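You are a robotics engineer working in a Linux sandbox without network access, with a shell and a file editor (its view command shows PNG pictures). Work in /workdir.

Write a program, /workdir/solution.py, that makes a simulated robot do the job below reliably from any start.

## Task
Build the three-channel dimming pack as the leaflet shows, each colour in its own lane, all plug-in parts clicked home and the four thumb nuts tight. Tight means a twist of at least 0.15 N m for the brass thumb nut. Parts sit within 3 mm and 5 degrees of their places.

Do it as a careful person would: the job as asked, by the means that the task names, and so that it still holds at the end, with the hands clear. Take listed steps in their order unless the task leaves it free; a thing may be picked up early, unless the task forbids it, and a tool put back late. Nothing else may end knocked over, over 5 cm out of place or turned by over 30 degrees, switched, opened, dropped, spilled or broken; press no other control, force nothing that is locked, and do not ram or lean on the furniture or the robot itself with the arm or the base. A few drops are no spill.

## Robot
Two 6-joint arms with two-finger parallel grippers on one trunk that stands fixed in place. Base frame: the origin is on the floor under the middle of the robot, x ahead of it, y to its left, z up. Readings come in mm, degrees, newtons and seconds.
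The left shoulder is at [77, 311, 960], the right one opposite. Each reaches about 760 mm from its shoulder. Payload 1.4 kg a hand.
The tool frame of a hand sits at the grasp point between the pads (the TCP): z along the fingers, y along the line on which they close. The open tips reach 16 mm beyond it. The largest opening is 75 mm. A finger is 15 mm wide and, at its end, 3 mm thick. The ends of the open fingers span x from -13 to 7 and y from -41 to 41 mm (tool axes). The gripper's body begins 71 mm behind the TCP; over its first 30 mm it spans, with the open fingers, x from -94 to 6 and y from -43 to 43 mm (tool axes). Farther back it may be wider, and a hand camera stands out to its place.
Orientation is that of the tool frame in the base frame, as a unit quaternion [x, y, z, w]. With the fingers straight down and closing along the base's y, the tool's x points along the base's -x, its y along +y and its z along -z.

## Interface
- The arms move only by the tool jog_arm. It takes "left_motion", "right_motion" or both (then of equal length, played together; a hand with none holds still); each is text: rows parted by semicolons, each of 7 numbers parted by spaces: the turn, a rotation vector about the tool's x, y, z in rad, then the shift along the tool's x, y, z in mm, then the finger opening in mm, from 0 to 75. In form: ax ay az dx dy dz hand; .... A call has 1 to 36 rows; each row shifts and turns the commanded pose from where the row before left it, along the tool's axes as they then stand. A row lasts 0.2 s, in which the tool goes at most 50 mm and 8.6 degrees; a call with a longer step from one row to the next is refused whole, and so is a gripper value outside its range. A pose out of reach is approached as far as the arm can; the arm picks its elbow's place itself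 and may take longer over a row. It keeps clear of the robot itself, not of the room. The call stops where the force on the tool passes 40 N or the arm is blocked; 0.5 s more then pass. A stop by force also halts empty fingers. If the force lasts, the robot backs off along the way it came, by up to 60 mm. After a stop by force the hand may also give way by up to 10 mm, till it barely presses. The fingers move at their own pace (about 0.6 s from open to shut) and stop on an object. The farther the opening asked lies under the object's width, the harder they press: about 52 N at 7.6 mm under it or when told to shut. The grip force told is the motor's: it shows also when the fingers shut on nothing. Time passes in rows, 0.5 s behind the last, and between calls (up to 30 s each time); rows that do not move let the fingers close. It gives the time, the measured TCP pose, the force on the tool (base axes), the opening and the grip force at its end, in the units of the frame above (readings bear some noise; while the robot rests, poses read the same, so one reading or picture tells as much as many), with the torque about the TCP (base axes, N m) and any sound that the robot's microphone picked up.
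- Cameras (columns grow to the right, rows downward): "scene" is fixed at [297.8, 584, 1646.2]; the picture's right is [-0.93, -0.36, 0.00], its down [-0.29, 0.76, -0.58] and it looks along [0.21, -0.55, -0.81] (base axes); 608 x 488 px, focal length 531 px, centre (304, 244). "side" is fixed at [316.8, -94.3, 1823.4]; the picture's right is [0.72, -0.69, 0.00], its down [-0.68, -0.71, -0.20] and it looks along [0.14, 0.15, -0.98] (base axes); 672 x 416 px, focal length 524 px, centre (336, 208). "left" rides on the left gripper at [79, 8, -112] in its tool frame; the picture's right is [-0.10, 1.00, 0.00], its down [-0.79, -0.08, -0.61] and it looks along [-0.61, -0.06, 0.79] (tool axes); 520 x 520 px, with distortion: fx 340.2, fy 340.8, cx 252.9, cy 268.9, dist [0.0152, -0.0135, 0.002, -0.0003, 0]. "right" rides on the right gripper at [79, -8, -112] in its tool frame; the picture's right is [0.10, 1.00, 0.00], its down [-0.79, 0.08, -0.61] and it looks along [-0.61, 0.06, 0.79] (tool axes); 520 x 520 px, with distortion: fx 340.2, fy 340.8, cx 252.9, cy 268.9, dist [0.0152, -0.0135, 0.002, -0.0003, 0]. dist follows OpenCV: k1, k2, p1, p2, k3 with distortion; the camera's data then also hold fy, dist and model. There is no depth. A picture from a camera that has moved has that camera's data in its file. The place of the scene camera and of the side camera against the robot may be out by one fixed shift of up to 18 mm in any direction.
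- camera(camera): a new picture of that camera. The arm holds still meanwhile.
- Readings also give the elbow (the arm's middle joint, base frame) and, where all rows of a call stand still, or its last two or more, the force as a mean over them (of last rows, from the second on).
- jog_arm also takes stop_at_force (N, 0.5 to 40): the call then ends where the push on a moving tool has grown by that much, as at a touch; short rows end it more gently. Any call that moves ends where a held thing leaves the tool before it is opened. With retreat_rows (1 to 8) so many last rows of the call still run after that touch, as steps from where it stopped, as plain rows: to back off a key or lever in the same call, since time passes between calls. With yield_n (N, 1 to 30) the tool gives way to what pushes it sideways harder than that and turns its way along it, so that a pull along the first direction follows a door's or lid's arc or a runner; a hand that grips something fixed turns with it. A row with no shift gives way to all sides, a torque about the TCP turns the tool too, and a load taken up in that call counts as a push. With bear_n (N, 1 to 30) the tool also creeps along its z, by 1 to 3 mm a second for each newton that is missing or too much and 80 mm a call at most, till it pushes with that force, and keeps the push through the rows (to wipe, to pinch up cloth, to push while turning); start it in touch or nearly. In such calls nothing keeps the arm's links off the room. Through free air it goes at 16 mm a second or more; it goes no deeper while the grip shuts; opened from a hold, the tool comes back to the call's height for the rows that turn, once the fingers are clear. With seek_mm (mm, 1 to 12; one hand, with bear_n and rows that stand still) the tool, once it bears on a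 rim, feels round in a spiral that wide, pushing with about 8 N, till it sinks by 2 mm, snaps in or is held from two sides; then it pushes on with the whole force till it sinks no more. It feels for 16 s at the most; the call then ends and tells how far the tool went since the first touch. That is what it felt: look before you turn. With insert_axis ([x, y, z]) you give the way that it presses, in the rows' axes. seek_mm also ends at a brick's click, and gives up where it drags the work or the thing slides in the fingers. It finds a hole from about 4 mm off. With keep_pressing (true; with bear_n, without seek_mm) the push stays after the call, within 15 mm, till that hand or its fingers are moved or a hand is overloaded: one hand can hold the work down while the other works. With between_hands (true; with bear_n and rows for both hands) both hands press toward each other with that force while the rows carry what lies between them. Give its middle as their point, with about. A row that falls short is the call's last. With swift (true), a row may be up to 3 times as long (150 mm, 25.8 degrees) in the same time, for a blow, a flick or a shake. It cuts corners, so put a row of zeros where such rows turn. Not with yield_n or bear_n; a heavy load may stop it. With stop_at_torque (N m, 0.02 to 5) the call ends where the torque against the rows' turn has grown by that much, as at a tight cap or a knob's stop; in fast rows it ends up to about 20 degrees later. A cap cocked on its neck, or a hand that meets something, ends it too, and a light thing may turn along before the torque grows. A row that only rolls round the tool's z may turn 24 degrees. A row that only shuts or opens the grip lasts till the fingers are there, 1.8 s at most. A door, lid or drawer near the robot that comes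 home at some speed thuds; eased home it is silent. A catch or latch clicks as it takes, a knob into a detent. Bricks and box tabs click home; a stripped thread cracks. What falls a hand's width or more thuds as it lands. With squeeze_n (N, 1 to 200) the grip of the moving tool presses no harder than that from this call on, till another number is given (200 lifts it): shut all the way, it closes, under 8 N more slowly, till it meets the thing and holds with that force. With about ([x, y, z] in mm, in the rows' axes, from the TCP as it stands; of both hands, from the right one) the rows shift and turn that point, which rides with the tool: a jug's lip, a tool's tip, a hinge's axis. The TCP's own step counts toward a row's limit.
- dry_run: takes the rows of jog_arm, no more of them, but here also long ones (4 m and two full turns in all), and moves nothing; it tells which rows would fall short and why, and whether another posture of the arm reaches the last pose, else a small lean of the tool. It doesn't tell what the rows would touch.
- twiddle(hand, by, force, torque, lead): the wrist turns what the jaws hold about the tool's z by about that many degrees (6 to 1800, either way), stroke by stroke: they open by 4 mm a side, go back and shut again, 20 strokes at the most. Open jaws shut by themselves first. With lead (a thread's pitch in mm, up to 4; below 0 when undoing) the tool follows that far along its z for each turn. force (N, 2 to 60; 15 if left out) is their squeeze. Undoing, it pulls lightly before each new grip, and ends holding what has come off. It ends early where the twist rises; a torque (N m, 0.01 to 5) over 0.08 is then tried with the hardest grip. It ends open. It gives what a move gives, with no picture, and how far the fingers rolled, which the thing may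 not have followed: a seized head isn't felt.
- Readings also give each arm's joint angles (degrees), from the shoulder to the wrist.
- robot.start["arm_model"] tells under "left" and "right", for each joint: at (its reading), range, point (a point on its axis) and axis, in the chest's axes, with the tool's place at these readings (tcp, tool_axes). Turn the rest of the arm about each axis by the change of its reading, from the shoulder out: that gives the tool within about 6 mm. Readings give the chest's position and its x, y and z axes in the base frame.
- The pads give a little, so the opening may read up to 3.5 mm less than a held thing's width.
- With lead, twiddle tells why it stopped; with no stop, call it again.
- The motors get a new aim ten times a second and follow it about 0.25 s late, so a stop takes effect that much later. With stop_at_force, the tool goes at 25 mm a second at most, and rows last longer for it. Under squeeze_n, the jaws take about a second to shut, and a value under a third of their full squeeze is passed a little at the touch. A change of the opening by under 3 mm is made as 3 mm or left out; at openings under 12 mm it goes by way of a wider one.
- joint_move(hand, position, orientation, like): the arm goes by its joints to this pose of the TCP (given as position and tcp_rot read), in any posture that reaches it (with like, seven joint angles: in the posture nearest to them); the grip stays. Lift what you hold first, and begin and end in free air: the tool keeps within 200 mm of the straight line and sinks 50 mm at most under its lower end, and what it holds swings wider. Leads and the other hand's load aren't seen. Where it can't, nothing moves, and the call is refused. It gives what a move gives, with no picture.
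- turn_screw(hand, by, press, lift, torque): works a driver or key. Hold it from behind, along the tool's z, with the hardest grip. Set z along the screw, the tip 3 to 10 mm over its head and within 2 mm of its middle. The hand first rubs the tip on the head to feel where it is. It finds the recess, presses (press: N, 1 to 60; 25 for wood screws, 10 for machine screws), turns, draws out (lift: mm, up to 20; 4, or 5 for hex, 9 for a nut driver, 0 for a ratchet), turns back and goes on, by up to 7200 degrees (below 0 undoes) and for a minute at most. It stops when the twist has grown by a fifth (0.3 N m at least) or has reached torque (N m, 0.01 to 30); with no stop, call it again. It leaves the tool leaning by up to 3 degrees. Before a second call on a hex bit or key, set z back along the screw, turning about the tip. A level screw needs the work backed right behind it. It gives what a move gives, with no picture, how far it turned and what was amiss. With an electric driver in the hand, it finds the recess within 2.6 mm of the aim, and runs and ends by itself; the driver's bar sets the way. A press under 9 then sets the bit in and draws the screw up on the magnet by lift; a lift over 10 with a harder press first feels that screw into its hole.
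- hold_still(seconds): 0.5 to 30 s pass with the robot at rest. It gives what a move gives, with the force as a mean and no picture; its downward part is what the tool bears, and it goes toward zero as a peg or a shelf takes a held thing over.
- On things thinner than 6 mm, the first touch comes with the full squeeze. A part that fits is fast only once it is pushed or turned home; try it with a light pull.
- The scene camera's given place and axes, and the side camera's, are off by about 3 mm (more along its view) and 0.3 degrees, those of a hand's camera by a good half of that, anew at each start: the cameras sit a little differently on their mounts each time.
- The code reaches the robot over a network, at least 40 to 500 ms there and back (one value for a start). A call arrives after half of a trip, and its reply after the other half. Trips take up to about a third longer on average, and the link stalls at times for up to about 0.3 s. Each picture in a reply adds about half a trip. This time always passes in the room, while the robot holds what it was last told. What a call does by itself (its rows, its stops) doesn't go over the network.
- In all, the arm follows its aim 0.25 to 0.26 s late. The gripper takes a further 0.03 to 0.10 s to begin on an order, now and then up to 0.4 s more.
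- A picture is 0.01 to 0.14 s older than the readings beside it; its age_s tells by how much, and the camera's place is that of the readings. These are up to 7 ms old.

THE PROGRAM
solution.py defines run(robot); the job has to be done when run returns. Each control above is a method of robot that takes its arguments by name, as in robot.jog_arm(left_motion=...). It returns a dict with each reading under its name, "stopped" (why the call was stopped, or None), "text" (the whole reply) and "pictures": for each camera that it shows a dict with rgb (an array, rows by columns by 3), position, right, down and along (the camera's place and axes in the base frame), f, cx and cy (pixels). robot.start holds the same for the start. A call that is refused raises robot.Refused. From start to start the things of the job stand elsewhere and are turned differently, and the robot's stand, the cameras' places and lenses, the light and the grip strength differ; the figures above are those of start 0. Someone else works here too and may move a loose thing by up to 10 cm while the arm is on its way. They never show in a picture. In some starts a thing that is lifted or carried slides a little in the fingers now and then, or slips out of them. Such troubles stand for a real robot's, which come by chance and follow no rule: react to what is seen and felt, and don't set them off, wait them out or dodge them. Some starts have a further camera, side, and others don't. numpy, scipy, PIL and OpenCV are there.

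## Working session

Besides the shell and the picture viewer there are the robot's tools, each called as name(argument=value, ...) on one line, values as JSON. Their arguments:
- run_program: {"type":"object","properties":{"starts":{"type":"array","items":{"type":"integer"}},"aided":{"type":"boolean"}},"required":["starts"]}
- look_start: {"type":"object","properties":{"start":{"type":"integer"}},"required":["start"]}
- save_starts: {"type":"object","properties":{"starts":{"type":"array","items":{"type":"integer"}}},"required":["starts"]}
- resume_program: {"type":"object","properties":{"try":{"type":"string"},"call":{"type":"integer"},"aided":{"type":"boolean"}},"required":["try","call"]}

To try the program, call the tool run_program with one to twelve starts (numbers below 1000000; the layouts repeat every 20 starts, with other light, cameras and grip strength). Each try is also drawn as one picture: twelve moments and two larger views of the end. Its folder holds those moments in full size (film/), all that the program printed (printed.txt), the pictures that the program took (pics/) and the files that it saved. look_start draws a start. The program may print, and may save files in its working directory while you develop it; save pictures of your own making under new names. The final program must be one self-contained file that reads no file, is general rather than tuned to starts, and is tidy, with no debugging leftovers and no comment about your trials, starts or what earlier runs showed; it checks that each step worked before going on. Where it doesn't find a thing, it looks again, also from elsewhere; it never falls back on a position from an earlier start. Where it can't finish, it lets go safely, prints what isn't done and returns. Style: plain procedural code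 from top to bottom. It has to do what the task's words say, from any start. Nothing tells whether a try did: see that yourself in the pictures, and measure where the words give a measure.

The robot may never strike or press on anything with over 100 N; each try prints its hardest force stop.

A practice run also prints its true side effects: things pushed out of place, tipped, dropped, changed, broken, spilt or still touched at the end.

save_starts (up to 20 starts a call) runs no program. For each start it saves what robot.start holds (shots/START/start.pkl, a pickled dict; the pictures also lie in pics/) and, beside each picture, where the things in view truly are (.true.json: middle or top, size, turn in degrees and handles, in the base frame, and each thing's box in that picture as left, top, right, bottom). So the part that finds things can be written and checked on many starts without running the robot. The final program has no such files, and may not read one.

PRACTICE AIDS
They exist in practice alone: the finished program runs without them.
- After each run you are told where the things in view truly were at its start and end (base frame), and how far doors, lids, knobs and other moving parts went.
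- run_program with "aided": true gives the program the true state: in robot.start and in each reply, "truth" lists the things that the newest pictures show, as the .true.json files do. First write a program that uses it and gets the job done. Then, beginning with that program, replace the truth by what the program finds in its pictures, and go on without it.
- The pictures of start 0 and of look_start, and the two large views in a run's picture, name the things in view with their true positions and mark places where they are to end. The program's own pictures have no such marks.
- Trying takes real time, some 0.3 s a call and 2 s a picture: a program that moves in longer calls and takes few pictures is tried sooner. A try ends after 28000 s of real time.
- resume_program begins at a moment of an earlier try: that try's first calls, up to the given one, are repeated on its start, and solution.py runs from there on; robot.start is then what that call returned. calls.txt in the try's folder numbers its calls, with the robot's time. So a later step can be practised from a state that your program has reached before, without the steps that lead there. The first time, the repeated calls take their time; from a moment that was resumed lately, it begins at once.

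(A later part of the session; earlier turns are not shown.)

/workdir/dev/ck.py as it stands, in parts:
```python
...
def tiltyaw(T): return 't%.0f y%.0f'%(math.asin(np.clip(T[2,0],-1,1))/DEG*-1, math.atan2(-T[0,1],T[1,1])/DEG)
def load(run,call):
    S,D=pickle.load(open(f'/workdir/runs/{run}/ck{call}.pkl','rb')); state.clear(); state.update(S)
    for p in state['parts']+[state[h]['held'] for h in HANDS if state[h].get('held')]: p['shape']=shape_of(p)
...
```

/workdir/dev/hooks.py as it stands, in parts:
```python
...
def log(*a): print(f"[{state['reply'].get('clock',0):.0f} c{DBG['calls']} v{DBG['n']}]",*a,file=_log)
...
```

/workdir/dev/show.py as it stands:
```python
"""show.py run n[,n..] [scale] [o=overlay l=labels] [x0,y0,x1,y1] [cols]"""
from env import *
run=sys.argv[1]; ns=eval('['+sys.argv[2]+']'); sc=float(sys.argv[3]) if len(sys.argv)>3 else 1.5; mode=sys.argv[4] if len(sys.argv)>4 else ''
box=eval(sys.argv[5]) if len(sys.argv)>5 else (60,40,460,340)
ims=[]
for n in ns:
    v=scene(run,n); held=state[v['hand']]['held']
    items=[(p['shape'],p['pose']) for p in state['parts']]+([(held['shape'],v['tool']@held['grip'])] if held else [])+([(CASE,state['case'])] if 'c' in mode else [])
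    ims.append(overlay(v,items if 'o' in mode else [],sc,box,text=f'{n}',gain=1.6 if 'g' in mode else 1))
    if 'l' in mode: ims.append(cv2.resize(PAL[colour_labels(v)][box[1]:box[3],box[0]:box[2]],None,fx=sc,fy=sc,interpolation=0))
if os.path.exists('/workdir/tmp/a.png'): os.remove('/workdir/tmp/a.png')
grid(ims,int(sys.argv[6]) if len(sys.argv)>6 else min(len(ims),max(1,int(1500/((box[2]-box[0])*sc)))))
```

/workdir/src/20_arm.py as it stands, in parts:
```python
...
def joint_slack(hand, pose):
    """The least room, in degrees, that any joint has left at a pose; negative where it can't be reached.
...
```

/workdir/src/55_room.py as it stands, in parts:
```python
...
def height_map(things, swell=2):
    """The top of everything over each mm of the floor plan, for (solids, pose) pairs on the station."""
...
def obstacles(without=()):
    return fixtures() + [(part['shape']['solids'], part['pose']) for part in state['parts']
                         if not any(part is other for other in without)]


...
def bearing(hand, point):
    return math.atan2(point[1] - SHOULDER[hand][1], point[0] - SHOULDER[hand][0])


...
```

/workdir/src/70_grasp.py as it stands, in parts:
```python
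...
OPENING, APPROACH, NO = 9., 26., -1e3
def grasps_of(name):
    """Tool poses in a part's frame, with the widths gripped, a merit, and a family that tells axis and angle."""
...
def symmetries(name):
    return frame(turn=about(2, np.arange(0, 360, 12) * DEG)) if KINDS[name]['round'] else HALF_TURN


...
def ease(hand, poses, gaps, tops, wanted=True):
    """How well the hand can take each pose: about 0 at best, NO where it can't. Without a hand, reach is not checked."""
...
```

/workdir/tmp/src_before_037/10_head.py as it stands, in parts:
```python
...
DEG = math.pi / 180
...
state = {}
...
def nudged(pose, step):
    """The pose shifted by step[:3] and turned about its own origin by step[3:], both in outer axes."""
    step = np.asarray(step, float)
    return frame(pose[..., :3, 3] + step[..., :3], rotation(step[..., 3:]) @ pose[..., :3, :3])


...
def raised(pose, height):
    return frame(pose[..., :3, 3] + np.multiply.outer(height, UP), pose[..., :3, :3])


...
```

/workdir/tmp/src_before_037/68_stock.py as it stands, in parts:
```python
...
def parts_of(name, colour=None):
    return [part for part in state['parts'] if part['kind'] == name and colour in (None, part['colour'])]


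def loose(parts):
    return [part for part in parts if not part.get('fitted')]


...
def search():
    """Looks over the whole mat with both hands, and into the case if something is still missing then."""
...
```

```bash
cd /workdir; cat src/45_models.py; grep -h "LANDED lens\|LANDED knob" runs/038*/log.txt runs/036*/log.txt | sed 's/.*LANDED//' | cut -c1-100 | sort | awk '{print}' | head -120
```

```text
# ---------------------------------------------------------------------------------------------------- the kit

LANES = (62., 0., -62.)
STUDS = [(x, y) for x in (53., -53.) for y in (103., -103.)]
SOCKETS = {'outlet': (37., 28., 34.), 'fuse': (1., 12., 24.), 'dimmer': (-35., 30., 36.)}
BOARD_Z, RIM, STUD_TOP, POST, CASE_FOOT, MAT_DROP, TABLE_DROP = 761., 26.3, 36.3, 6.8, 5., 9.5, 20.5


def case_shape():
    """The open case. Its origin is the middle of the board; x points away from the dimmers' side."""
    lines, screens = [], []
    for side in (-1, 1):
        screens += [block(2.7, 232, -CASE_FOOT, RIM, x=side * 64.65), block(132, 2.7, -CASE_FOOT, RIM, y=side * 114.65)]
        for inset, z in ((.1, RIM), (2.75, RIM), (4.3, 0), (.1, -CASE_FOOT)):
            lines += [np.array([[side * (66 - inset), y, z] for y in (-108, 108)]),
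                      np.array([[x, side * (116 - inset), z] for x in (-58, 58)])]
    for (x, length, width), y in itertools.product(SOCKETS.values(), LANES):
        lines += [loop(rectangle(length + 2 * out, width + 2 * out, z, x, y))
                  for out, z in ((.25, 0), (.25, 4.7), (1.75, 6.8), (3.4, 6.8), (3.4, 0))]
        for side in (-1, 1):
            screens += [np.vstack([block(3.1, width + 6.8, 0, 4.7, x + side * (length / 2 + 1.85), y),
                                   rectangle(1.6, width + 6.8, 6.8, x + side * (length / 2 + 2.6), y)]),
                        np.vstack([block(length + 6.8, 3.1, 0, 4.7, x, y + side * (width / 2 + 1.85)),
                                   rectangle(length + 6.8, 1.6, 6.8, x, y + side * (width / 2 + 2.6))])]
    screens += [drum(radius, 0, top, x, y, 6) for x, y in STUDS for radius, top in ((5.5, RIM), (3.3, STUD_TOP))]
    return make_shape([], lines, screens, 5.)


FINGER = np.array([[14.5, -5, 2.6], [12, -8, 2.8], [4, -15, 3.7], [-3, -23, 4.9], [-10, -32, 6.2], [-18, -43, 9],
                   [-29, -62, 13.6], [-38, -96, 17.3], [-71, -96, 25]])
FINGER_EDGE = 6.5


def finger_slices(gap):
    """Both fingers as convex slices; FINGER holds a height, how far the blade reaches back there, and its thickness."""
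    return [np.array([[x, side * (gap / 2 + y), z] for z, back, thick in pair for x in (FINGER_EDGE, back)
                      for y in (0, thick)]) for side in (-1, 1) for pair in zip(FINGER, FINGER[1:])]


def gripper_shape(gap):
    if ('gripper', gap) not in state:
        state['gripper', gap] = make_shape([block(104, 104, -130, -69, x=-44)], screens=finger_slices(gap), spacing=99)
    return state['gripper', gap]


def fingertips_shape():
    """The outlines of the wide open fingers' ends."""
    lines = []
    for side in (-1, 1):
        back = np.array([[x, side * 37.5, z] for z, x, _ in FINGER[:3]])
        front = np.array([[FINGER_EDGE, side * (37.5 + thick), z] for z, _, thick in FINGER[:6]])
        across = np.array([0, side * FINGER[0, 2], 0])
        lines += [back, front, np.array([back[0], back[0] + across]), np.array([front[0] - across, front[0]])]
    return make_shape([], lines, finger_slices(75.), 1.)


def plate_shape():
    """The face plate. Its origin is the middle of its top."""
    solids, lines = [block(132, 232, -3, 0)], [loop(circle(3.7, 0, x, y, 12)) for x, y in STUDS]
    for y in LANES:
        lines += [loop(circle(radius, 0, -35, y, count)) for radius, count in ((20.2, 32), (16.65, 32), (4.3, 12))]
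        lines += [loop(rectangle(30, 36, 0, 37, y))]
        solids += [np.vstack([drum(5, 0, POST - .8, 1, y), circle(4.2, POST, 1, y)])]
    return make_shape(solids, lines, [block(52, 6.2, 0, 28, 7, y) for y in (-31, 31)], 4.)


def kind(colours, size, solids, lines=(), marks=(), body=1, round_body=False):
    """A kind of part, centred on its body. Marks are spots that stand out on its top or bottom face."""
    return dict(colours=colours, size=np.array(size, float), shape=make_shape(solids, lines, spacing=2.),
                body=np.vstack(solids[:body]), marks=np.array(marks, float).reshape(-1, 3), round=round_body)


LANE_COLOURS = ('red', 'green', 'blue')
COLOURS = (*LANE_COLOURS, 'yellow', 'white')
CASE, PLATE, FINGERTIPS, PLATE_SEAT = case_shape(), plate_shape(), fingertips_shape(), frame([0, 0, RIM + 3])
KINDS = {
    'outlet': kind(['white'], (28, 34, 32), [block(27.8, 33.8, -16, 16)],
                   [loop(rectangle(8.9, 2.3, 16, 0, y)) for y in (-6.3, 6.3)], [(0, -6.3, 16), (0, 6.3, 16)]),
    'fuse': kind(['yellow'], (12, 24, 22), [block(11.6, 23.7, -10.85, 10.85)],
                 [loop(rectangle(4.2, 2.4, 11.1, 0, y)) for y in (-7, 7)], [(0, -7, 11.2), (0, 7, 11.2)]),
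    'dimmer': kind(LANE_COLOURS, (30, 36, 24), [block(29.5, 35.5, -11.8, 11.8), drum(3, 11.8, 33.5)], marks=[(0, 0, 14)]),
    'nut': kind(['yellow'], (24, 24, 9), [drum(11.9, -4.5, 4.5, count=28), drum(7.1, -8.5, -4.5)],
                [loop(circle(3.6, z, count=12)) for z in (-8.5, 4.5)], [(0, 0, 4.5), (0, 0, -8.5)], 2, True),
    'lens': kind(LANE_COLOURS, (17, 17, 8), [np.vstack([circle(8.3, -4)] + [
        circle(8.3 * math.cos(angle), 4 + 5.6 * math.sin(angle)) for angle in np.arange(0, 90, 20) * DEG])], round_body=True),
    'knob': kind(LANE_COLOURS, (26, 26, 18), [np.vstack([circle(13.85, -9, count=28), circle(12.8, 9.2, count=28)])],
                 marks=[(0, 0, -9)], round_body=True),
}
 knob [  2.91  -6.48  13.15 -15.02  -4.12  -0.04] aim [0. 0.] tips -3.9
 knob [ 0.01 -0.78  2.59 -0.55 -0.41  0.01] aim [0. 0.] tips 5.5
 knob [ 0.06 -0.88  3.01 -0.6  -0.2   0.16] aim [0. 0.] tips 4.2
 knob [ 0.09  0.29  2.81 -0.1   0.22 -0.07] aim [0. 0.] tips 5.5
 knob [ 0.18 -0.3   2.7   0.04  0.29 -0.38] aim [0. 0.] tips 4.5
 knob [ 0.19 -0.28  2.91  0.09  0.12 -0.12] aim [0. 0.] tips 4.3
 knob [ 0.21  0.6   2.74 -0.26  0.04  0.12] aim [0. 0.] tips 4.5
 knob [ 0.37 -0.3   2.48 -0.17 -0.1  -0.17] aim [0. 0.] tips 4.2
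 knob [ 0.41  0.31  2.57  0.14 -0.01 -0.3 ] aim [0. 0.] tips 5.5
 knob [ 0.45 -0.27  2.53  0.15  0.13  0.15] aim [0. 0.] tips 2.9
 knob [ 0.47  0.45  2.7  -0.08  0.19  0.05] aim [0. 0.] tips 3.8
 knob [ 0.48 -0.82  8.01 -0.02  0.    0.17] aim [0. 0.] tips 5.6
 knob [ 0.5   0.37  2.61  0.41  0.35 -0.13] aim [0. 0.] tips 3.3
 knob [ 0.51 -0.43  2.61 -0.22  0.2  -0.09] aim [0. 0.] tips 5.1
 knob [ 0.53  0.8   5.61  0.54  0.17 -0.02] aim [0. 0.] tips 4.7
 knob [ 0.67  0.55  2.57 -0.01  0.15  0.07] aim [0. 0.] tips 5.4
 knob [ 0.73  0.15  2.97  0.05  0.25 -0.01] aim [0. 0.] tips 5.0
 knob [ 0.92 -0.27  2.42  0.99  2.73 -0.3 ] aim [0. 0.] tips 5.3
 knob [ 0.97  0.16  2.68 -0.62  0.11  0.28] aim [0. 0.] tips 6.2
 knob [ 1.12 -1.6  15.35  0.42 -0.1  -0.36] aim [0. 0.] tips 3.6
 knob [ 2.44 -1.33 14.86  0.44 -0.48 -0.44] aim [0. 0.] tips 1.9
 knob [-0.06 -1.02  2.52 -0.48  0.07 -0.05] aim [0. 0.] tips 6.1
 knob [-0.07 -0.27  2.76  0.14  0.99 -0.05] aim [0. 0.] tips 4.7
 knob [-0.15 -0.27  3.47 -0.17  0.73 -0.43] aim [0. 0.] tips 1.8
 knob [-0.15 -0.35  2.81  0.21  0.29 -0.  ] aim [0. 0.] tips 3.5
 knob [-0.17 -1.06  7.46 -0.09 -0.06  0.17] aim [0. 0.] tips 6.3
 knob [-0.19 -0.24  2.59 -0.72  0.33  0.18] aim [0. 0.] tips 5.5
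 knob [-0.2  -1.02  2.95 -0.51  0.52  0.17] aim [0. 0.] tips 5.6
 knob [-0.22  0.54  7.66 -0.11 -0.18 -0.17] aim [0. 0.] tips 3.5
 knob [-0.22 -0.4   2.76 -0.29  0.3  -0.19] aim [0. 0.] tips 5.8
 knob [-0.32  0.59  3.4   0.05  0.06 -0.34] aim [0. 0.] tips 1.6
 knob [-0.32 -0.72  2.38 -4.74 -2.9  -0.08] aim [0. 0.] tips 3.8
 knob [-0.37 -0.32  7.36 -0.47  0.18 -0.13] aim [0. 0.] tips 4.6
 knob [-0.37 -0.46  2.7   0.1   1.07 -0.08] aim [0. 0.] tips 2.6
 knob [-0.39  0.09  2.38 -0.35  0.11  0.19] aim [0. 0.] tips 5.7
 knob [-0.39 -0.05  2.64 -0.26 -0.03  0.33] aim [0. 0.] tips 5.0
 knob [-0.4   0.07  2.73 -0.37  0.22  0.09] aim [0. 0.] tips 5.7
 knob [-0.49 -1.55  3.67 -0.07  0.18 -0.48] aim [0. 0.] tips -0.4
 knob [-0.51 -0.09  2.9  -0.2   0.9   0.01] aim [0. 0.] tips 4.2
 knob [-0.59 -0.89  2.99 -0.17  0.7  -0.07] aim [0. 0.] tips 4.8
 knob [-0.68 -0.52  2.78 -0.06  0.88  0.2 ] aim [0. 0.] tips 6.0
 knob [-0.71  0.26  3.46  0.19  0.2  -0.03] aim [0. 0.] tips 1.9
 knob [-0.86  0.15  2.67 -0.03 -0.08 -0.39] aim [0. 0.] tips 2.7
 knob [-0.87  0.23  2.23  0.06  0.99 -0.21] aim [0. 0.] tips 5.2
 knob [-1.01 -0.14  4.02 -0.46  4.8   0.11] aim [0. 0.] tips 3.8
 knob [-1.4   0.55  2.38  0.04  0.06 -0.04] aim [0. 0.] tips 2.8
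 knob [-1.47  1.17 15.25 -0.45 -0.12  0.14] aim [0. 0.] tips 3.0
 knob [-1.51 -0.06  6.91 -0.02  0.67 -0.23] aim [0. 0.] tips 3.7
 lens [ 0.05 -0.05  0.91  0.26 -0.08 -0.25] aim [0. 0.] tips 3.4
 lens [ 0.08 -0.62  0.92  0.3   0.02 -0.28] aim [0. 0.] tips 2.3
 lens [ 0.1  -0.07  1.28 -0.2  -2.08  0.2 ] aim [0. 0.] tips 1.2
 lens [ 0.12 -0.34  0.66  0.4  -0.05 -0.26] aim [0. 0.] tips 1.9
 lens [ 0.2  -0.19  1.27  0.48 -0.89 -0.11] aim [0. 0.] tips 1.5
 lens [ 0.21  0.37  1.12  0.65 -4.52 -0.13] aim [0. 0.] tips 2.3
 lens [ 0.29  0.22  1.13 -0.96 -0.93  0.11] aim [0. 0.] tips 3.2
 lens [ 0.3   0.21  1.58  9.33  4.86 -0.04] aim [0. 0.] tips 2.9
 lens [ 0.33 -0.11  1.64 -0.35  0.85 -0.06] aim [0. 0.] tips 0.7
 lens [ 0.38  0.01  0.92  0.3  -6.17 -0.62] aim [0. 0.] tips 2.2
 lens [ 0.42 -0.09  1.45  0.04 -0.18  0.27] aim [0. 0.] tips 2.6
 lens [ 0.43  0.12  0.94 -1.57 -7.13 -0.25] aim [0. 0.] tips 3.5
 lens [ 0.48 -1.85  7.07 -0.92 -0.68 -0.53] aim [0. 0.] tips 2.6
 lens [ 0.72 -2.63  6.73  0.16  0.03 -0.28] aim [0. 0.] tips 2.7
 lens [ 0.98  0.01  1.06 -0.19  0.03 -0.09] aim [0. 0.] tips 0.8
 lens [ 1.2  -2.2   6.8  -0.09  0.02 -0.3 ] aim [0. 0.] tips 2.5
 lens [ 1.2  -2.77  6.75  0.22  0.04 -0.72] aim [0. 0.] tips 2.8
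 lens [ 1.37 -3.35  6.79  0.24  0.05 -0.2 ] aim [0. 0.] tips 2.5
 lens [ 1.44 -1.75  6.74 -0.19 -0.29 -0.01] aim [0. 0.] tips 3.4
 lens [ 1.45 -1.7   6.81  0.22 -0.02 -0.35] aim [0. 0.] tips 1.9
 lens [ 1.63  1.67  7.19 -0.11 -0.17  0.21] aim [0. 0.] tips 1.3
 lens [ 1.72 -3.6   6.74  0.   -0.88 -0.23] aim [0. 0.] tips 3.8
 lens [ 1.93 -2.94  6.74 -0.31  0.02 -0.53] aim [0. 0.] tips 2.6
 lens [ 2.01 -1.44  6.68 -0.1  -0.3  -0.29] aim [0. 0.] tips 2.5
 lens [ 2.06 -1.01  6.73  0.23 -0.   -0.16] aim [0. 0.] tips 2.7
 lens [ 2.07  2.13  6.72 -0.37 -0.06 -0.32] aim [0. 0.] tips 2.1
 lens [ 2.09 -2.66  6.79  0.08 -0.29 -0.22] aim [0. 0.] tips 2.9
 lens [ 2.1  -1.82  7.28  0.21 -0.61 -0.4 ] aim [0. 0.] tips 2.6
 lens [ 2.15 -2.62  6.64  0.21 -0.21 -0.38] aim [0. 0.] tips 3.9
 lens [ 2.21 -1.94  6.78  0.09  0.04 -0.61] aim [0. 0.] tips 2.8
 lens [ 2.46 -0.8   6.79  0.07 -0.63 -0.24] aim [0. 0.] tips 2.8
 lens [ 2.49 -3.23  6.74  0.08 -0.2  -0.32] aim [0. 0.] tips 2.6
 lens [ 2.5  -2.26  6.78  0.24 -0.26 -0.26] aim [0. 0.] tips 2.9
 lens [ 2.77 -1.8   7.37  0.02 -0.45 -0.05] aim [0. 0.] tips 2.6
 lens [ 2.83 -1.09  6.78 -0.5  -3.96 -0.28] aim [0. 0.] tips 1.3
 lens [ 3.07 -2.22  6.91 -0.09 -0.42 -0.36] aim [0. 0.] tips 4.1
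 lens [ 3.26 -3.26  6.81  0.05 -0.63 -0.22] aim [0. 0.] tips 3.3
 lens [-0.03 -0.07  0.79 -0.05 -0.64  0.21] aim [0. 0.] tips 4.1
 lens [-0.05 -0.25  0.85  0.1   0.08 -0.34] aim [0. 0.] tips 4.0
 lens [-0.13  0.18  0.99 -8.22 -2.59 -0.15] aim [1.2 0. ] tips 2.4
 lens [-0.16  0.1   0.54  0.25 -0.   -0.5 ] aim [0. 0.] tips 6.6
 lens [-0.24  0.05  0.91  0.03  0.03 -0.08] aim [0. 0.] tips 1.4
 lens [-0.25 -0.9   0.87  0.08 -0.12 -0.4 ] aim [0. 0.] tips 4.4
 lens [-0.26 -0.05  0.83 -0.03  0.13 -0.24] aim [0. 0.] tips 2.4
 lens [-0.31 -0.28  1.45 -0.07  0.26  0.1 ] aim [0. 0.] tips 2.1
 lens [-0.36  0.14  0.96 -0.23 -0.03 -0.11] aim [0. 0.] tips 3.4
 lens [-0.36  0.15  0.83  0.09  0.17 -0.21] aim [0. 0.] tips 2.2
 lens [-0.41  0.3   0.88 -0.29  0.21 -0.01] aim [0. 0.] tips 2.8
 lens [-0.42  0.38  0.94 -0.09  0.03 -0.12] aim [0. 0.] tips 2.6
 lens [-0.44 -0.2   0.89 -0.06  0.   -0.28] aim [0. 0.] tips 3.3
 lens [-0.48  0.12  0.9   0.05  0.27  0.02] aim [0. 0.] tips 2.2
 lens [-0.48 -0.37  1.47  0.14  0.22 -0.2 ] aim [0. 0.] tips 2.7
 lens [-0.49  0.14  1.02  0.1   0.32 -0.05] aim [0. 0.] tips 0.9
 lens [-0.49  0.46  0.82 -0.1   0.21 -0.4 ] aim [0. 0.] tips 2.8
 lens [-0.49 -0.32  0.84 -0.   -0.08 -0.1 ] aim [0. 0.] tips 2.1
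 lens [-0.53 -0.12  0.88 -0.07 -0.17 -0.35] aim [0. 0.] tips 2.9
 lens [-0.53 -0.67  1.91 -0.29  0.34 -0.24] aim [0. 0.] tips 2.7
 lens [-0.62 -0.06  0.92  0.17 -0.02 -0.06] aim [0. 0.] tips 2.6
 lens [-0.65  0.33  1.14 -0.05  0.35 -0.3 ] aim [0. 0.] tips 0.9
 lens [-0.72  0.24  1.23 -0.03 -0.02  0.19] aim [0. 0.] tips 1.3
 lens [-0.72  0.68  1.2  -0.07 -0.11  0.06] aim [0. 0.] tips 1.4
```

```bash
cd /workdir/dev; python3 show.py 038_start90 156,157,158,159,160,161,162 1.0 o "40,20,480,400" 4
```

```text
(no output)
```

View /workdir/tmp/a.png

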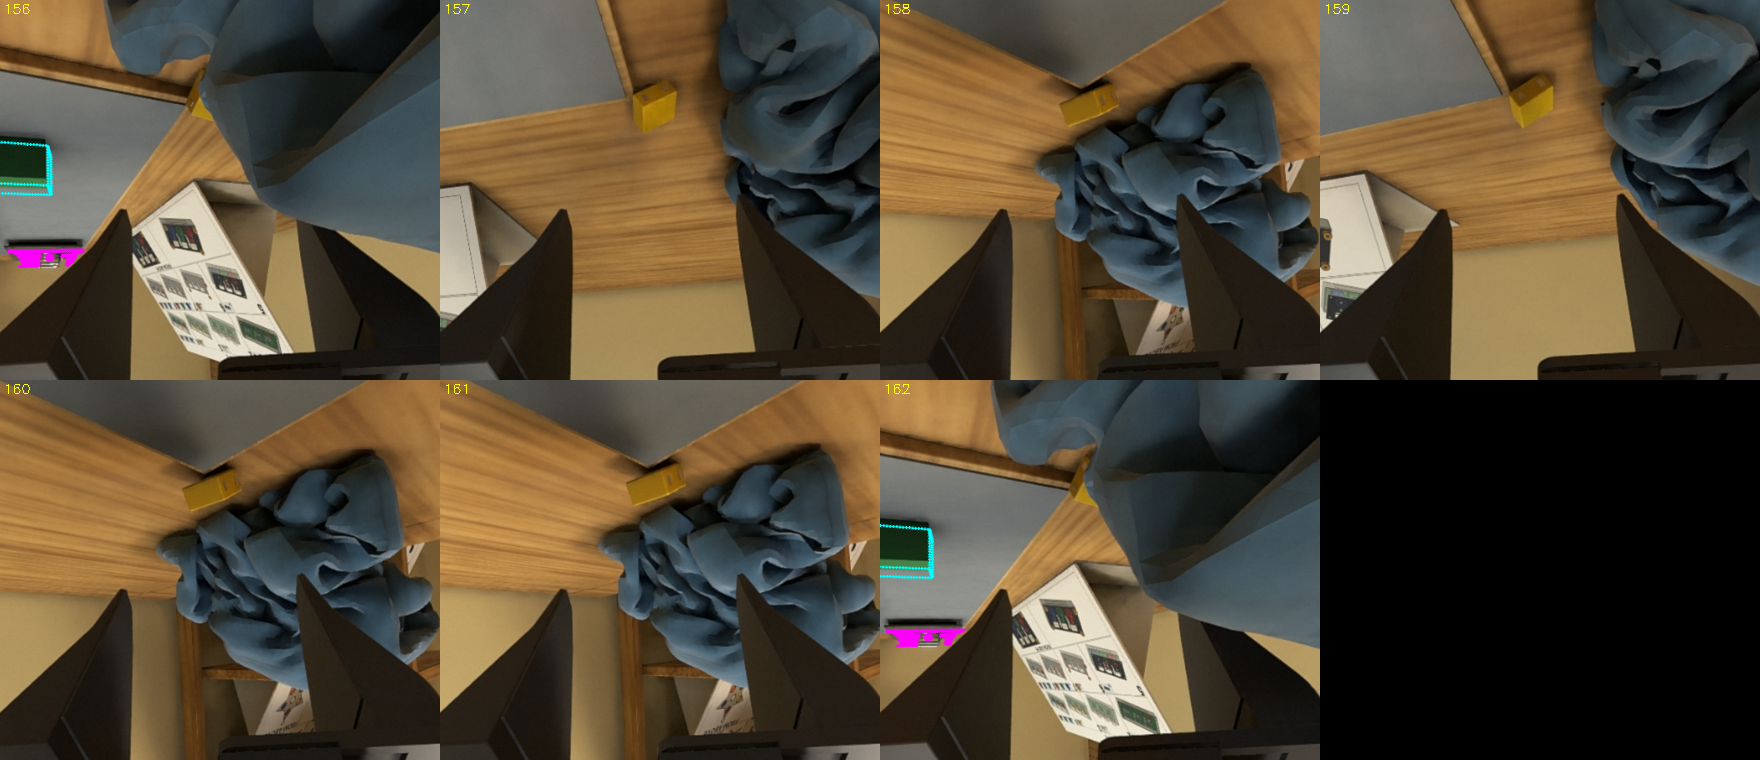

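```bash
cd /workdir/dev; cat > /tmp/t1.py <<'EOF'
import sys; sys.path.insert(0,'/workdir/dev')
from ck import *
load('038_start90',620); state['setbacks']=0
p=loose(parts_of('fuse'))[0]; print(p['pose'], bearing('left',p['pose'][:3,3])/DEG)
g=grasps_of('fuse'); tops=height_map(obstacles([p]))
for tw in (0,15,-15,30,-30,45,-45,60,-60,90):
    pose=nudged(p['pose'],[0,0,0,0,0,tw*DEG])
    P=pose@symmetries('fuse')[:,None]@g['poses']
    a=ease(None,P,g['widths']+9,tops)>NO/2
    sl=joint_slack('left',P[a]); sl2=joint_slack('left',raised(P[a],26))
    print(tw,a.sum(),sl.max(),np.minimum(sl,sl2).max(), tiltyaw(P[a][np.minimum(sl,sl2).argmax()]))
EOF
python3 /tmp/t1.py; cd /workdir; ls shots | head -30; python3 - <<'EOF'
import json,glob,numpy as np
for s in range(20):
    fs=glob.glob(f'/workdir/shots/{s}/pics/*.true.json')
    seen={}
    for f in fs:
        d=json.load(open(f)); 
        for t in (d if isinstance(d,list) else d.get('things',[])):
            m=t.get('middle') or t.get('top'); seen[(t['name'],tuple(np.round(m)))]=m
    far=[(k[0],np.round(m).tolist(),round(min(np.hypot(m[0]-60,m[1]-y) for y in (300,-300)))) for k,m in seen.items() if min(np.hypot(m[0]-60,m[1]-y) for y in (300,-300))>545 and 'outlet' not in k[0] and 'plate' not in k[0]]
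    print(s,len(seen),far)
EOF
```

```text
[[  0.07   0.15  -0.99 660.99]
 [  0.47   0.87   0.16 240.55]
 [  0.88  -0.48  -0.01 750.37]
 [  0.     0.     0.     1.  ]] -5.649598737185474
0
1
10
11
12
13
14
15
16
17
18
19
2
3
4
5
6
7
8
9Traceback (most recent call last):
  File "/tmp/t1.py", line 11, in <module>
    print(tw,a.sum(),sl.max(),np.minimum(sl,sl2).max(), tiltyaw(P[a][np.minimum(sl,sl2).argmax()]))
                     ~~~~~~^^
    return umr_maximum(a, axis, None, out, keepdims, initial, where)
ValueError: zero-size array to reduction operation maximum which has no identity
AttributeError: 'NoneType' object has no attribute 'rint'

The above exception was the direct cause of the following exception:

Traceback (most recent call last):
  File "<stdin>", line 8, in <module>
TypeError: loop of ufunc does not support argument 0 of type NoneType which has no callable rint method
```

```bash
cd /workdir; for s in 83 90 91; do echo == $s; grep "hook\|drag \|blocked\|DRAWN\|BACK" runs/038_start$s/log.txt | cut -c1-110; done; cat > /tmp/t2.py <<'EOF'
import sys; sys.path.insert(0,'/workdir/dev')
from ck import *
load('038_start97',932); print(state['reply']['text']); print(state['right']['aim']/DEG, state['right']['droop']/DEG)
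EOF
python3 /tmp/t2.py
```

```text
== 83
[464 c262 v89] hook right t9 y0 138.6862519273592
[472 c267 v89]     drag 8 of 144 F 3.9 [ 7.57 -2.34 -3.61  0.44 -1.03  0.33]
[473 c268 v89]     drag 10 of 144 F 6.7 [14.86 -1.89 -2.64  0.8  -2.51  0.37]
[475 c269 v89]     drag 14 of 144 F 8.1 [12.02 -1.72 -1.22  0.7  -2.06  0.25]
[477 c270 v89]     drag 21 of 144 F 9.1 [ 8.12 -1.07  2.29  0.52 -1.38 -0.11]
[478 c271 v89]     drag 28 of 144 F 10.2 [ 9.29 -1.14  4.32  0.66 -1.83 -0.09]
[480 c272 v89]     drag 37 of 144 F 11.1 [ 7.41 -1.2   6.13  0.68 -1.37 -0.19]
[481 c273 v89]     drag 45 of 144 F 12.0 [ 7.5  -0.84  6.77  0.7  -1.03 -0.18]
[483 c274 v89]     drag 53 of 144 F 13.0 [ 8.39 -1.1   7.34  0.73 -1.25 -0.29]
[483 c275 v89]   !! jog_arm stopped in row 3 (right hand): the arm was blocked (hand on something outside); th
[485 c275 v89]     drag 41 of 144 F 12.0 [27.84  2.45  9.35  1.33 -5.56 -1.05]
[485 c276 v89]   !! jog_arm stopped in row 14 (right hand): the arm was blocked (hand on something outside); t
[489 c276 v89]     drag 43 of 144 F 11.0 [13.64  2.36  8.95  0.84 -3.86 -0.79]
[492 c277 v89]     drag 64 of 144 F 10.5 [-4.48 -4.51  7.03 -0.22  0.65  0.04]
[494 c278 v89]     drag 71 of 144 F 11.6 [ 8.94 -4.94  8.18  0.16 -2.08  0.24]
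[494 c279 v89]   !! jog_arm stopped in row 3 (right hand): the arm was blocked (hand on something outside); th
[496 c279 v89]     drag 60 of 144 F 10.6 [27.24 -0.11 11.24  1.23 -6.26 -0.7 ]
[496 c280 v89]   !! jog_arm stopped in row 13 (right hand): the arm was blocked (hand on something outside); t
[500 c280 v89]     drag 65 of 144 F 9.6 [10.91 -1.85 10.7   0.06 -3.43 -0.51]
[510 c288 v90] DRAWN [73.48  1.58  0.    0.    0.   -0.14]
[524 c300 v92] hook right t-0 y-0 76.45349225003565
[535 c307 v92]     drag 9 of 83 F 3.8 [ 6.74 -2.45 -0.81  0.34 -0.68 -0.04]
[536 c308 v92]     drag 10 of 83 F 6.7 [15.49 -2.47 -0.25  0.48 -2.71 -0.02]
[538 c309 v92]     drag 14 of 83 F 8.1 [11.99 -2.22  0.15  0.48 -2.14 -0.13]
[540 c310 v92]     drag 20 of 83 F 9.3 [ 9.88 -1.63  1.43  0.48 -1.56 -0.1 ]
[541 c311 v92]     drag 28 of 83 F 10.2 [ 7.67 -1.28  2.89  0.39 -1.32 -0.19]
[543 c312 v92]     drag 40 of 83 F 10.7 [ 4.17 -1.33  4.23  0.5  -0.4  -0.26]
[544 c313 v92]     drag 51 of 83 F 11.3 [ 5.25 -1.22  4.69  0.52 -0.61 -0.21]
[546 c314 v92]     drag 60 of 83 F 12.2 [ 6.74 -0.92  4.58  0.54 -1.05 -0.06]
[547 c315 v92]     drag 72 of 83 F 12.6 [ 3.75 -1.21  4.39  0.45 -0.57 -0.25]
[548 c316 v92]     drag 81 of 83 F 13.3 [ 5.47 -1.27  4.18  0.68 -0.44 -0.2 ]
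[559 c323 v93] DRAWN [ 8.27  0.68  0.    0.    0.   -0.73]
[3060 c1621 v418]     drag 11 of 134 F 3.6 [-4.94 -1.65  1.48 -0.23  0.81 -0.25]
[3062 c1622 v418]     drag 16 of 134 F 4.9 [-11.33  -1.34   1.22  -0.47   2.06   0.34]
[3063 c1623 v418]     drag 25 of 134 F 5.8 [-6.82 -1.94  1.37 -0.47  1.02  0.04]
[3065 c1624 v418]     drag 40 of 134 F 5.9 [-1.21 -1.87  0.86 -0.37 -0.03 -0.43]
[3067 c1625 v418]     drag 61 of 134 F 5.3 [ 4.96 -1.6   1.7  -0.52 -1.41 -1.05]
[3068 c1626 v418]     drag 79 of 134 F 5.0 [ 2.27 -2.69  0.89 -0.64 -1.17 -1.52]
[3070 c1627 v418]     drag 95 of 134 F 5.1 [-0.5  -2.35  0.92 -0.63 -0.83 -0.87]
[3071 c1628 v418]     drag 113 of 134 F 4.9 [ 1.98 -3.05  1.42 -0.7  -1.06 -0.78]
[3073 c1629 v418]     drag 128 of 134 F 4.9 [-0.08 -2.48  1.29 -0.65 -0.24 -0.82]
[3074 c1630 v418]     drag 136 of 134 F 5.2 [-2.9  -2.28  1.33 -0.76  0.34 -0.29]
[3084 c1637 v419] BACK [-4.95 -1.78  0.    0.    0.    0.36]
== 90
[266 c167 v57] hook right t-0 y-1 132.3676723011107
[273 c172 v57]     drag 7 of 138 F 4.0 [ 8.59 -0.55 -1.57  0.74 -1.93  0.03]
[275 c173 v57]     drag 9 of 138 F 6.7 [14.    0.07 -1.44  1.15 -3.3   0.02]
[276 c174 v57]     drag 14 of 138 F 8.1 [11.2   1.02 -0.59  0.56 -2.39 -0.43]
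[278 c175 v57]     drag 23 of 138 F 8.9 [ 7.23  1.28  1.63  1.01 -1.6  -0.59]
[278 c176 v57]   !! jog_arm stopped in row 3 (right hand): the arm was blocked (hand on something outside); th
[279 c176 v57]     drag 25 of 138 F 7.9 [13.94 -0.61  3.52  0.72 -3.3  -1.02]
[282 c177 v57]     drag 42 of 138 F 7.8 [-1.12  0.63  4.02  0.76  0.1  -0.74]
[283 c178 v57]     drag 50 of 138 F 8.7 [ 7.87  1.64  4.95  1.15 -1.25 -0.65]
[283 c179 v57]   !! jog_arm stopped in row 3 (right hand): the arm was blocked (hand on something outside); th
[285 c179 v57]     drag 46 of 138 F 7.7 [20.54  1.27  5.67  0.81 -5.01 -1.04]
[288 c180 v57]     drag 59 of 138 F 8.0 [ 2.33  1.77  4.87  0.54 -1.03 -0.75]
[289 c181 v57]     drag 66 of 138 F 9.1 [ 9.17  2.35  5.08  1.18 -2.06 -0.66]
[290 c182 v57]     drag 76 of 138 F 9.8 [ 6.2   2.93  4.32  1.15 -1.26 -0.92]
[292 c183 v57]     drag 86 of 138 F 10.5 [ 5.79  3.55  4.07  1.23 -1.04 -0.71]
[293 c184 v57]     drag 95 of 138 F 11.5 [ 7.64  4.51  4.23  1.29 -1.39 -0.96]
[294 c185 v57]     drag 109 of 138 F 11.7 [ 2.15  4.41  4.56  1.49 -0.49 -0.99]
[294 c186 v57]   !! jog_arm stopped in row 3 (right hand): the arm was blocked (hand on something outside); th
[296 c186 v57]     drag 111 of 138 F 10.7 [13.89  5.37  4.88  1.26 -2.99 -1.19]
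[296 c187 v57]   !! jog_arm stopped in row 11 (right hand): the arm was blocked (hand on something outside); t
[300 c187 v57]     drag 117 of 138 F 9.7 [10.12  5.89  5.27  1.83 -2.78 -1.1 ]
[309 c195 v58] DRAWN [11.15 -1.45  0.    0.    0.   -1.  ]
== 91
[233 c161 v57] hook left t18 y-0 140.0000000000001
[242 c168 v57]     drag 7 of 145 F 4.0 [ 8.69  0.65 -0.61 -0.78 -1.05  0.02]
[244 c169 v57]     drag 9 of 145 F 5.7 [13.97 -0.31  1.58 -1.   -2.44 -0.01]
[245 c170 v57]     drag 13 of 145 F 7.2 [12.71 -0.76  2.27 -1.24 -2.33  0.06]
[246 c171 v57]     drag 18 of 145 F 8.5 [10.42 -0.65  4.04 -1.26 -1.86  0.17]
[247 c172 v57]     drag 28 of 145 F 9.3 [ 6.45 -1.31  7.07 -1.19 -1.07  0.41]
[248 c173 v57]     drag 33 of 145 F 10.6 [10.78 -1.43  8.4  -1.18 -1.87  0.41]
[250 c174 v57]     drag 39 of 145 F 11.8 [10.01 -1.43  8.76 -1.52 -1.77  0.36]
[251 c175 v57]     drag 45 of 145 F 13.0 [10.1  -0.74  8.01 -1.41 -1.77  0.37]
[251 c176 v57]   !! jog_arm stopped in row 3 (left hand): the arm was blocked (hand on something outside); the
[253 c176 v57]     drag 35 of 145 F 12.0 [25.95 -5.71 13.26 -2.24 -5.58  1.41]
[253 c177 v57]   !! jog_arm stopped in row 14 (left hand): the arm was blocked (hand on something outside); th
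[257 c177 v57]     drag 42 of 145 F 11.0 [ 8.85 -5.95 13.5  -1.9  -2.68  1.09]
[257 c178 v57]   !! jog_arm stopped in row 12 (left hand): the arm was blocked (hand on something outside); th
[260 c178 v57]     drag 42 of 145 F 10.0 [15.65 -5.3  14.26 -2.41 -3.73  0.91]
[260 c179 v57]   !! jog_arm stopped in row 12 (left hand): the arm was blocked (hand on something outside); th
[264 c179 v57]     drag 45 of 145 F 9.0 [13.69 -4.44 13.83 -2.1  -3.04  1.08]
[272 c187 v58] DRAWN [99.3  -0.52  0.    0.    0.    1.14]
[283 c199 v60] hook left t9 y1 99.11013220971893
[292 c206 v60]     drag 8 of 105 F 4.0 [ 8.09  1.85 -1.25 -0.88 -1.03 -0.02]
[293 c207 v60]     drag 9 of 105 F 6.7 [14.74  1.16 -0.21 -0.51 -2.4  -0.1 ]
[294 c208 v60]     drag 14 of 105 F 8.1 [11.12  0.42  1.66 -0.76 -1.61 -0.01]
[296 c209 v60]     drag 22 of 105 F 9.1 [ 8.32 -0.41  4.15 -0.57 -1.37  0.24]
[297 c210 v60]     drag 29 of 105 F 10.1 [ 8.53 -1.08  6.05 -0.92 -1.38  0.33]
[298 c211 v60]     drag 36 of 105 F 11.2 [ 9.34 -0.94  6.73 -0.92 -1.27  0.33]
[299 c212 v60]     drag 46 of 105 F 11.9 [ 5.65 -0.98  7.53 -0.95 -0.93  0.44]
[301 c213 v60]     drag 54 of 105 F 12.9 [ 8.62 -1.    8.02 -1.17 -1.28  0.43]
[302 c214 v60]     drag 62 of 105 F 13.8 [ 7.13 -0.31  7.42 -1.07 -1.28  0.56]
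[303 c215 v60]     drag 71 of 105 F 14.7 [ 7.42 -0.28  7.59 -1.07 -1.16  0.45]
[304 c216 v60]     drag 80 of 105 F 15.5 [ 6.72 -0.98  8.55 -0.86 -0.93  0.58]
[306 c217 v60]     drag 88 of 105 F 16.5 [ 8.72 -0.73  8.63 -0.98 -1.05  0.58]
[306 c218 v60]   !! jog_arm stopped in row 3 (left hand): the arm was blocked (hand on something outside); the
[307 c218 v60]     drag 79 of 105 F 15.5 [24.99 -8.25 12.52 -2.34 -5.17  1.3 ]
[311 c219 v60]     drag 113 of 105 F 13.4 [-17.8    0.61  10.42  -1.02   3.72  -0.15]
[321 c227 v61] DRAWN [ 1.97 -1.98  0.    0.    0.    0.79]
[2304 c1459 v360]     drag 23 of 139 F 2.1 [ 6.99  4.52  2.11  0.18 -1.25  1.09]
[2305 c1460 v360]     drag 29 of 139 F 3.3 [-10.     5.63   2.54   1.21   2.21  -0.66]
[2306 c1461 v360]     drag 35 of 139 F 4.5 [-10.05   4.74   1.49   1.2    2.12  -0.93]
[2308 c1462 v360]     drag 45 of 139 F 5.3 [-6.87  3.79  2.64  1.25  1.34 -0.47]
[2308 c1463 v360]   !! jog_arm stopped in row 3 (left hand): the arm was blocked; the commanded pose is now th
[2309 c1463 v360]     drag 55 of 139 F 4.3 [-5.33  4.17 -0.13  1.49  0.76 -0.26]
[2312 c1464 v360]     drag 78 of 139 F 3.6 [ 6.16  8.33  2.4   1.13 -1.22  1.82]
[2313 c1465 v360]     drag 95 of 139 F 3.5 [ 0.87  6.75  1.87  1.13 -0.8   1.8 ]
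[2314 c1466 v360]     drag 110 of 139 F 3.6 [-1.19  4.97  1.75  1.27 -0.28  1.61]
[2316 c1467 v360]     drag 125 of 139 F 3.6 [-0.67  7.06  1.67  1.22 -0.24  1.7 ]
[2317 c1468 v360]     drag 141 of 139 F 3.6 [ 0.07  7.33  1.77  1.32 -0.19  1.24]
[2326 c1476 v361] BACK [-2.45  6.34  0.    0.    0.    0.25]
clock: 1658.8
left_position: [266.0, 409.0, 987.0]
left_tcp_rot: [-0.173, 0.984, -0.035, -0.016]
left_wrist_force: [-0.2, 0.4, -1.0]
left_torque: [0.02, 0.01, 0.02]
left_finger_gap: 74.9
left_grasp_force: 0.0
left_joint angles: [-28.5, 3.6, 0.0, 99.9, 79.5, 86.8, -8.6]
left_elbow: [92.0, 318.0, 1223.1]
right_position: [455.5, -45.8, 838.8]
right_tcp_rot: [-0.462, 0.886, 0.015, -0.022]
right_wrist_force: [6.0, 2.8, -0.6]
right_torque: [0.0, 0.0, 0.02]
right_finger_gap: 36.4
right_grasp_force: 0.1
right_joint angles: [34.0, 72.6, 0.0, 22.3, 87.5, 88.0, -21.2]
right_elbow: [286.0, -147.9, 1038.7]
right joints allow a turn about the tool's z of: [0.0, -100.0]
chest position: [0.1, -0.0, 960.0]
chest axes: [[1.0, 0.0, 0.0], [0.0, 1.0, 0.0], [0.0, 0.0, 1.0]]
[ 33.86  72.06 -61.    -6.6    1.99  21.16] [ 0.11  0.21 -0.26  0.08 -0.07  0.05]
```

```bash
cd /workdir; python3 - <<'EOF'
import re,glob,numpy as np
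for f in sorted(glob.glob('runs/038_start*/log.txt')):
    run=[];tw=[];out=[]
    for l in open(f):
        m=re.search(r'  end \[.*?\] \[.*?, .*?, (.*?)\]',l)
        if m: run.append(float(m[1])); tw=[]
        m=re.search(r'twist \[.*?, .*?, (.*?)\]',l)
        if m: tw.append(float(m[1]))
        if 'DONE fit_part nut' in l:
            out.append('run %.2f(%.2f) -> %s n%d'%(np.median(run[:12]),np.max(run[:12]),tw[-3:],len(tw))); run=[];tw=[]
    print(f[5:16],' | '.join(out))
EOF
grep -h "crack" runs/0[23]*/log.txt | head; grep -h -i "torque" runs/0[12]*/printed.txt 2>/dev/null | head -3
```

```text
038_start83 run 0.08(0.10) -> [0.16, 0.18, 0.32] n5 | run 0.08(0.13) -> [0.27, 0.36, 0.34] n6 | run 0.08(0.15) -> [0.28, 0.36, 0.35] n10 | run 0.08(0.14) -> [0.28, 0.42, 0.32] n3
038_start84 run 0.07(0.10) -> [0.29, 0.33, 0.38] n7 | run 0.08(0.14) -> [0.28, 0.32, 0.37] n10 | run 0.07(0.12) -> [0.27, 0.34, 0.36] n8 | run 0.10(0.15) -> [0.26, 0.37, 0.32] n4
038_start86 run 0.08(0.13) -> [0.31, 0.36, 0.38] n7 | run 0.09(0.13) -> [0.3, 0.32, 0.41] n3 | run 0.10(0.16) -> [0.28, 0.32, 0.32] n4 | run 0.09(0.14) -> [0.27, 0.36, 0.42] n9
038_start88 run 0.10(0.13) -> [0.31, 0.38, 0.39] n6 | run 0.09(0.11) -> [0.26, 0.32, 0.36] n6 | run 0.11(0.14) -> [0.29, 0.34, 0.36] n6 | run 0.08(0.13) -> [0.2, 0.24, 0.34] n11
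038_start90 
038_start91 run 0.06(0.09) -> [0.27, 0.32, 0.36] n6 | run 0.10(0.12) -> [0.24, 0.24, 0.32] n5 | run 0.08(0.12) -> [0.24, 0.35, 0.4] n10 | run 0.08(0.12) -> [0.29, 0.3, 0.33] n4
038_start94 run 0.10(0.12) -> [0.3, 0.38, 0.35] n7 | run 0.10(0.12) -> [0.25, 0.32, 0.38] n7 | run 0.08(0.13) -> [0.19, 0.34, 0.33] n4 | run 0.08(0.13) -> [0.32, 0.31, 0.33] n6
038_start95 run 0.10(0.14) -> [0.17, 0.31, 0.36] n9 | run 0.10(0.16) -> [0.31, 0.39, 0.36] n10 | run 0.08(0.12) -> [0.38, 0.28, 0.35] n8 | run 0.11(0.16) -> [0.31, 0.47, 0.38] n3
038_start97 run 0.08(0.15) -> [0.29, 0.36, 0.41] n7 | run 0.11(0.15) -> [0.32, 0.27, 0.44] n7 | run 0.08(0.15) -> [0.26, 0.34, 0.38] n3 | run 0.07(0.11) -> [0.3, 0.46, 0.37] n9
038_start98 run 0.08(0.13) -> [0.28, 0.32, 0.43] n5 | run 0.10(0.13) -> [0.25, 0.33, 0.36] n10 | run 0.10(0.13) -> [0.23, 0.31, 0.36] n11 | run 0.11(0.15) -> [0.25, 0.29, 0.42] n9
```

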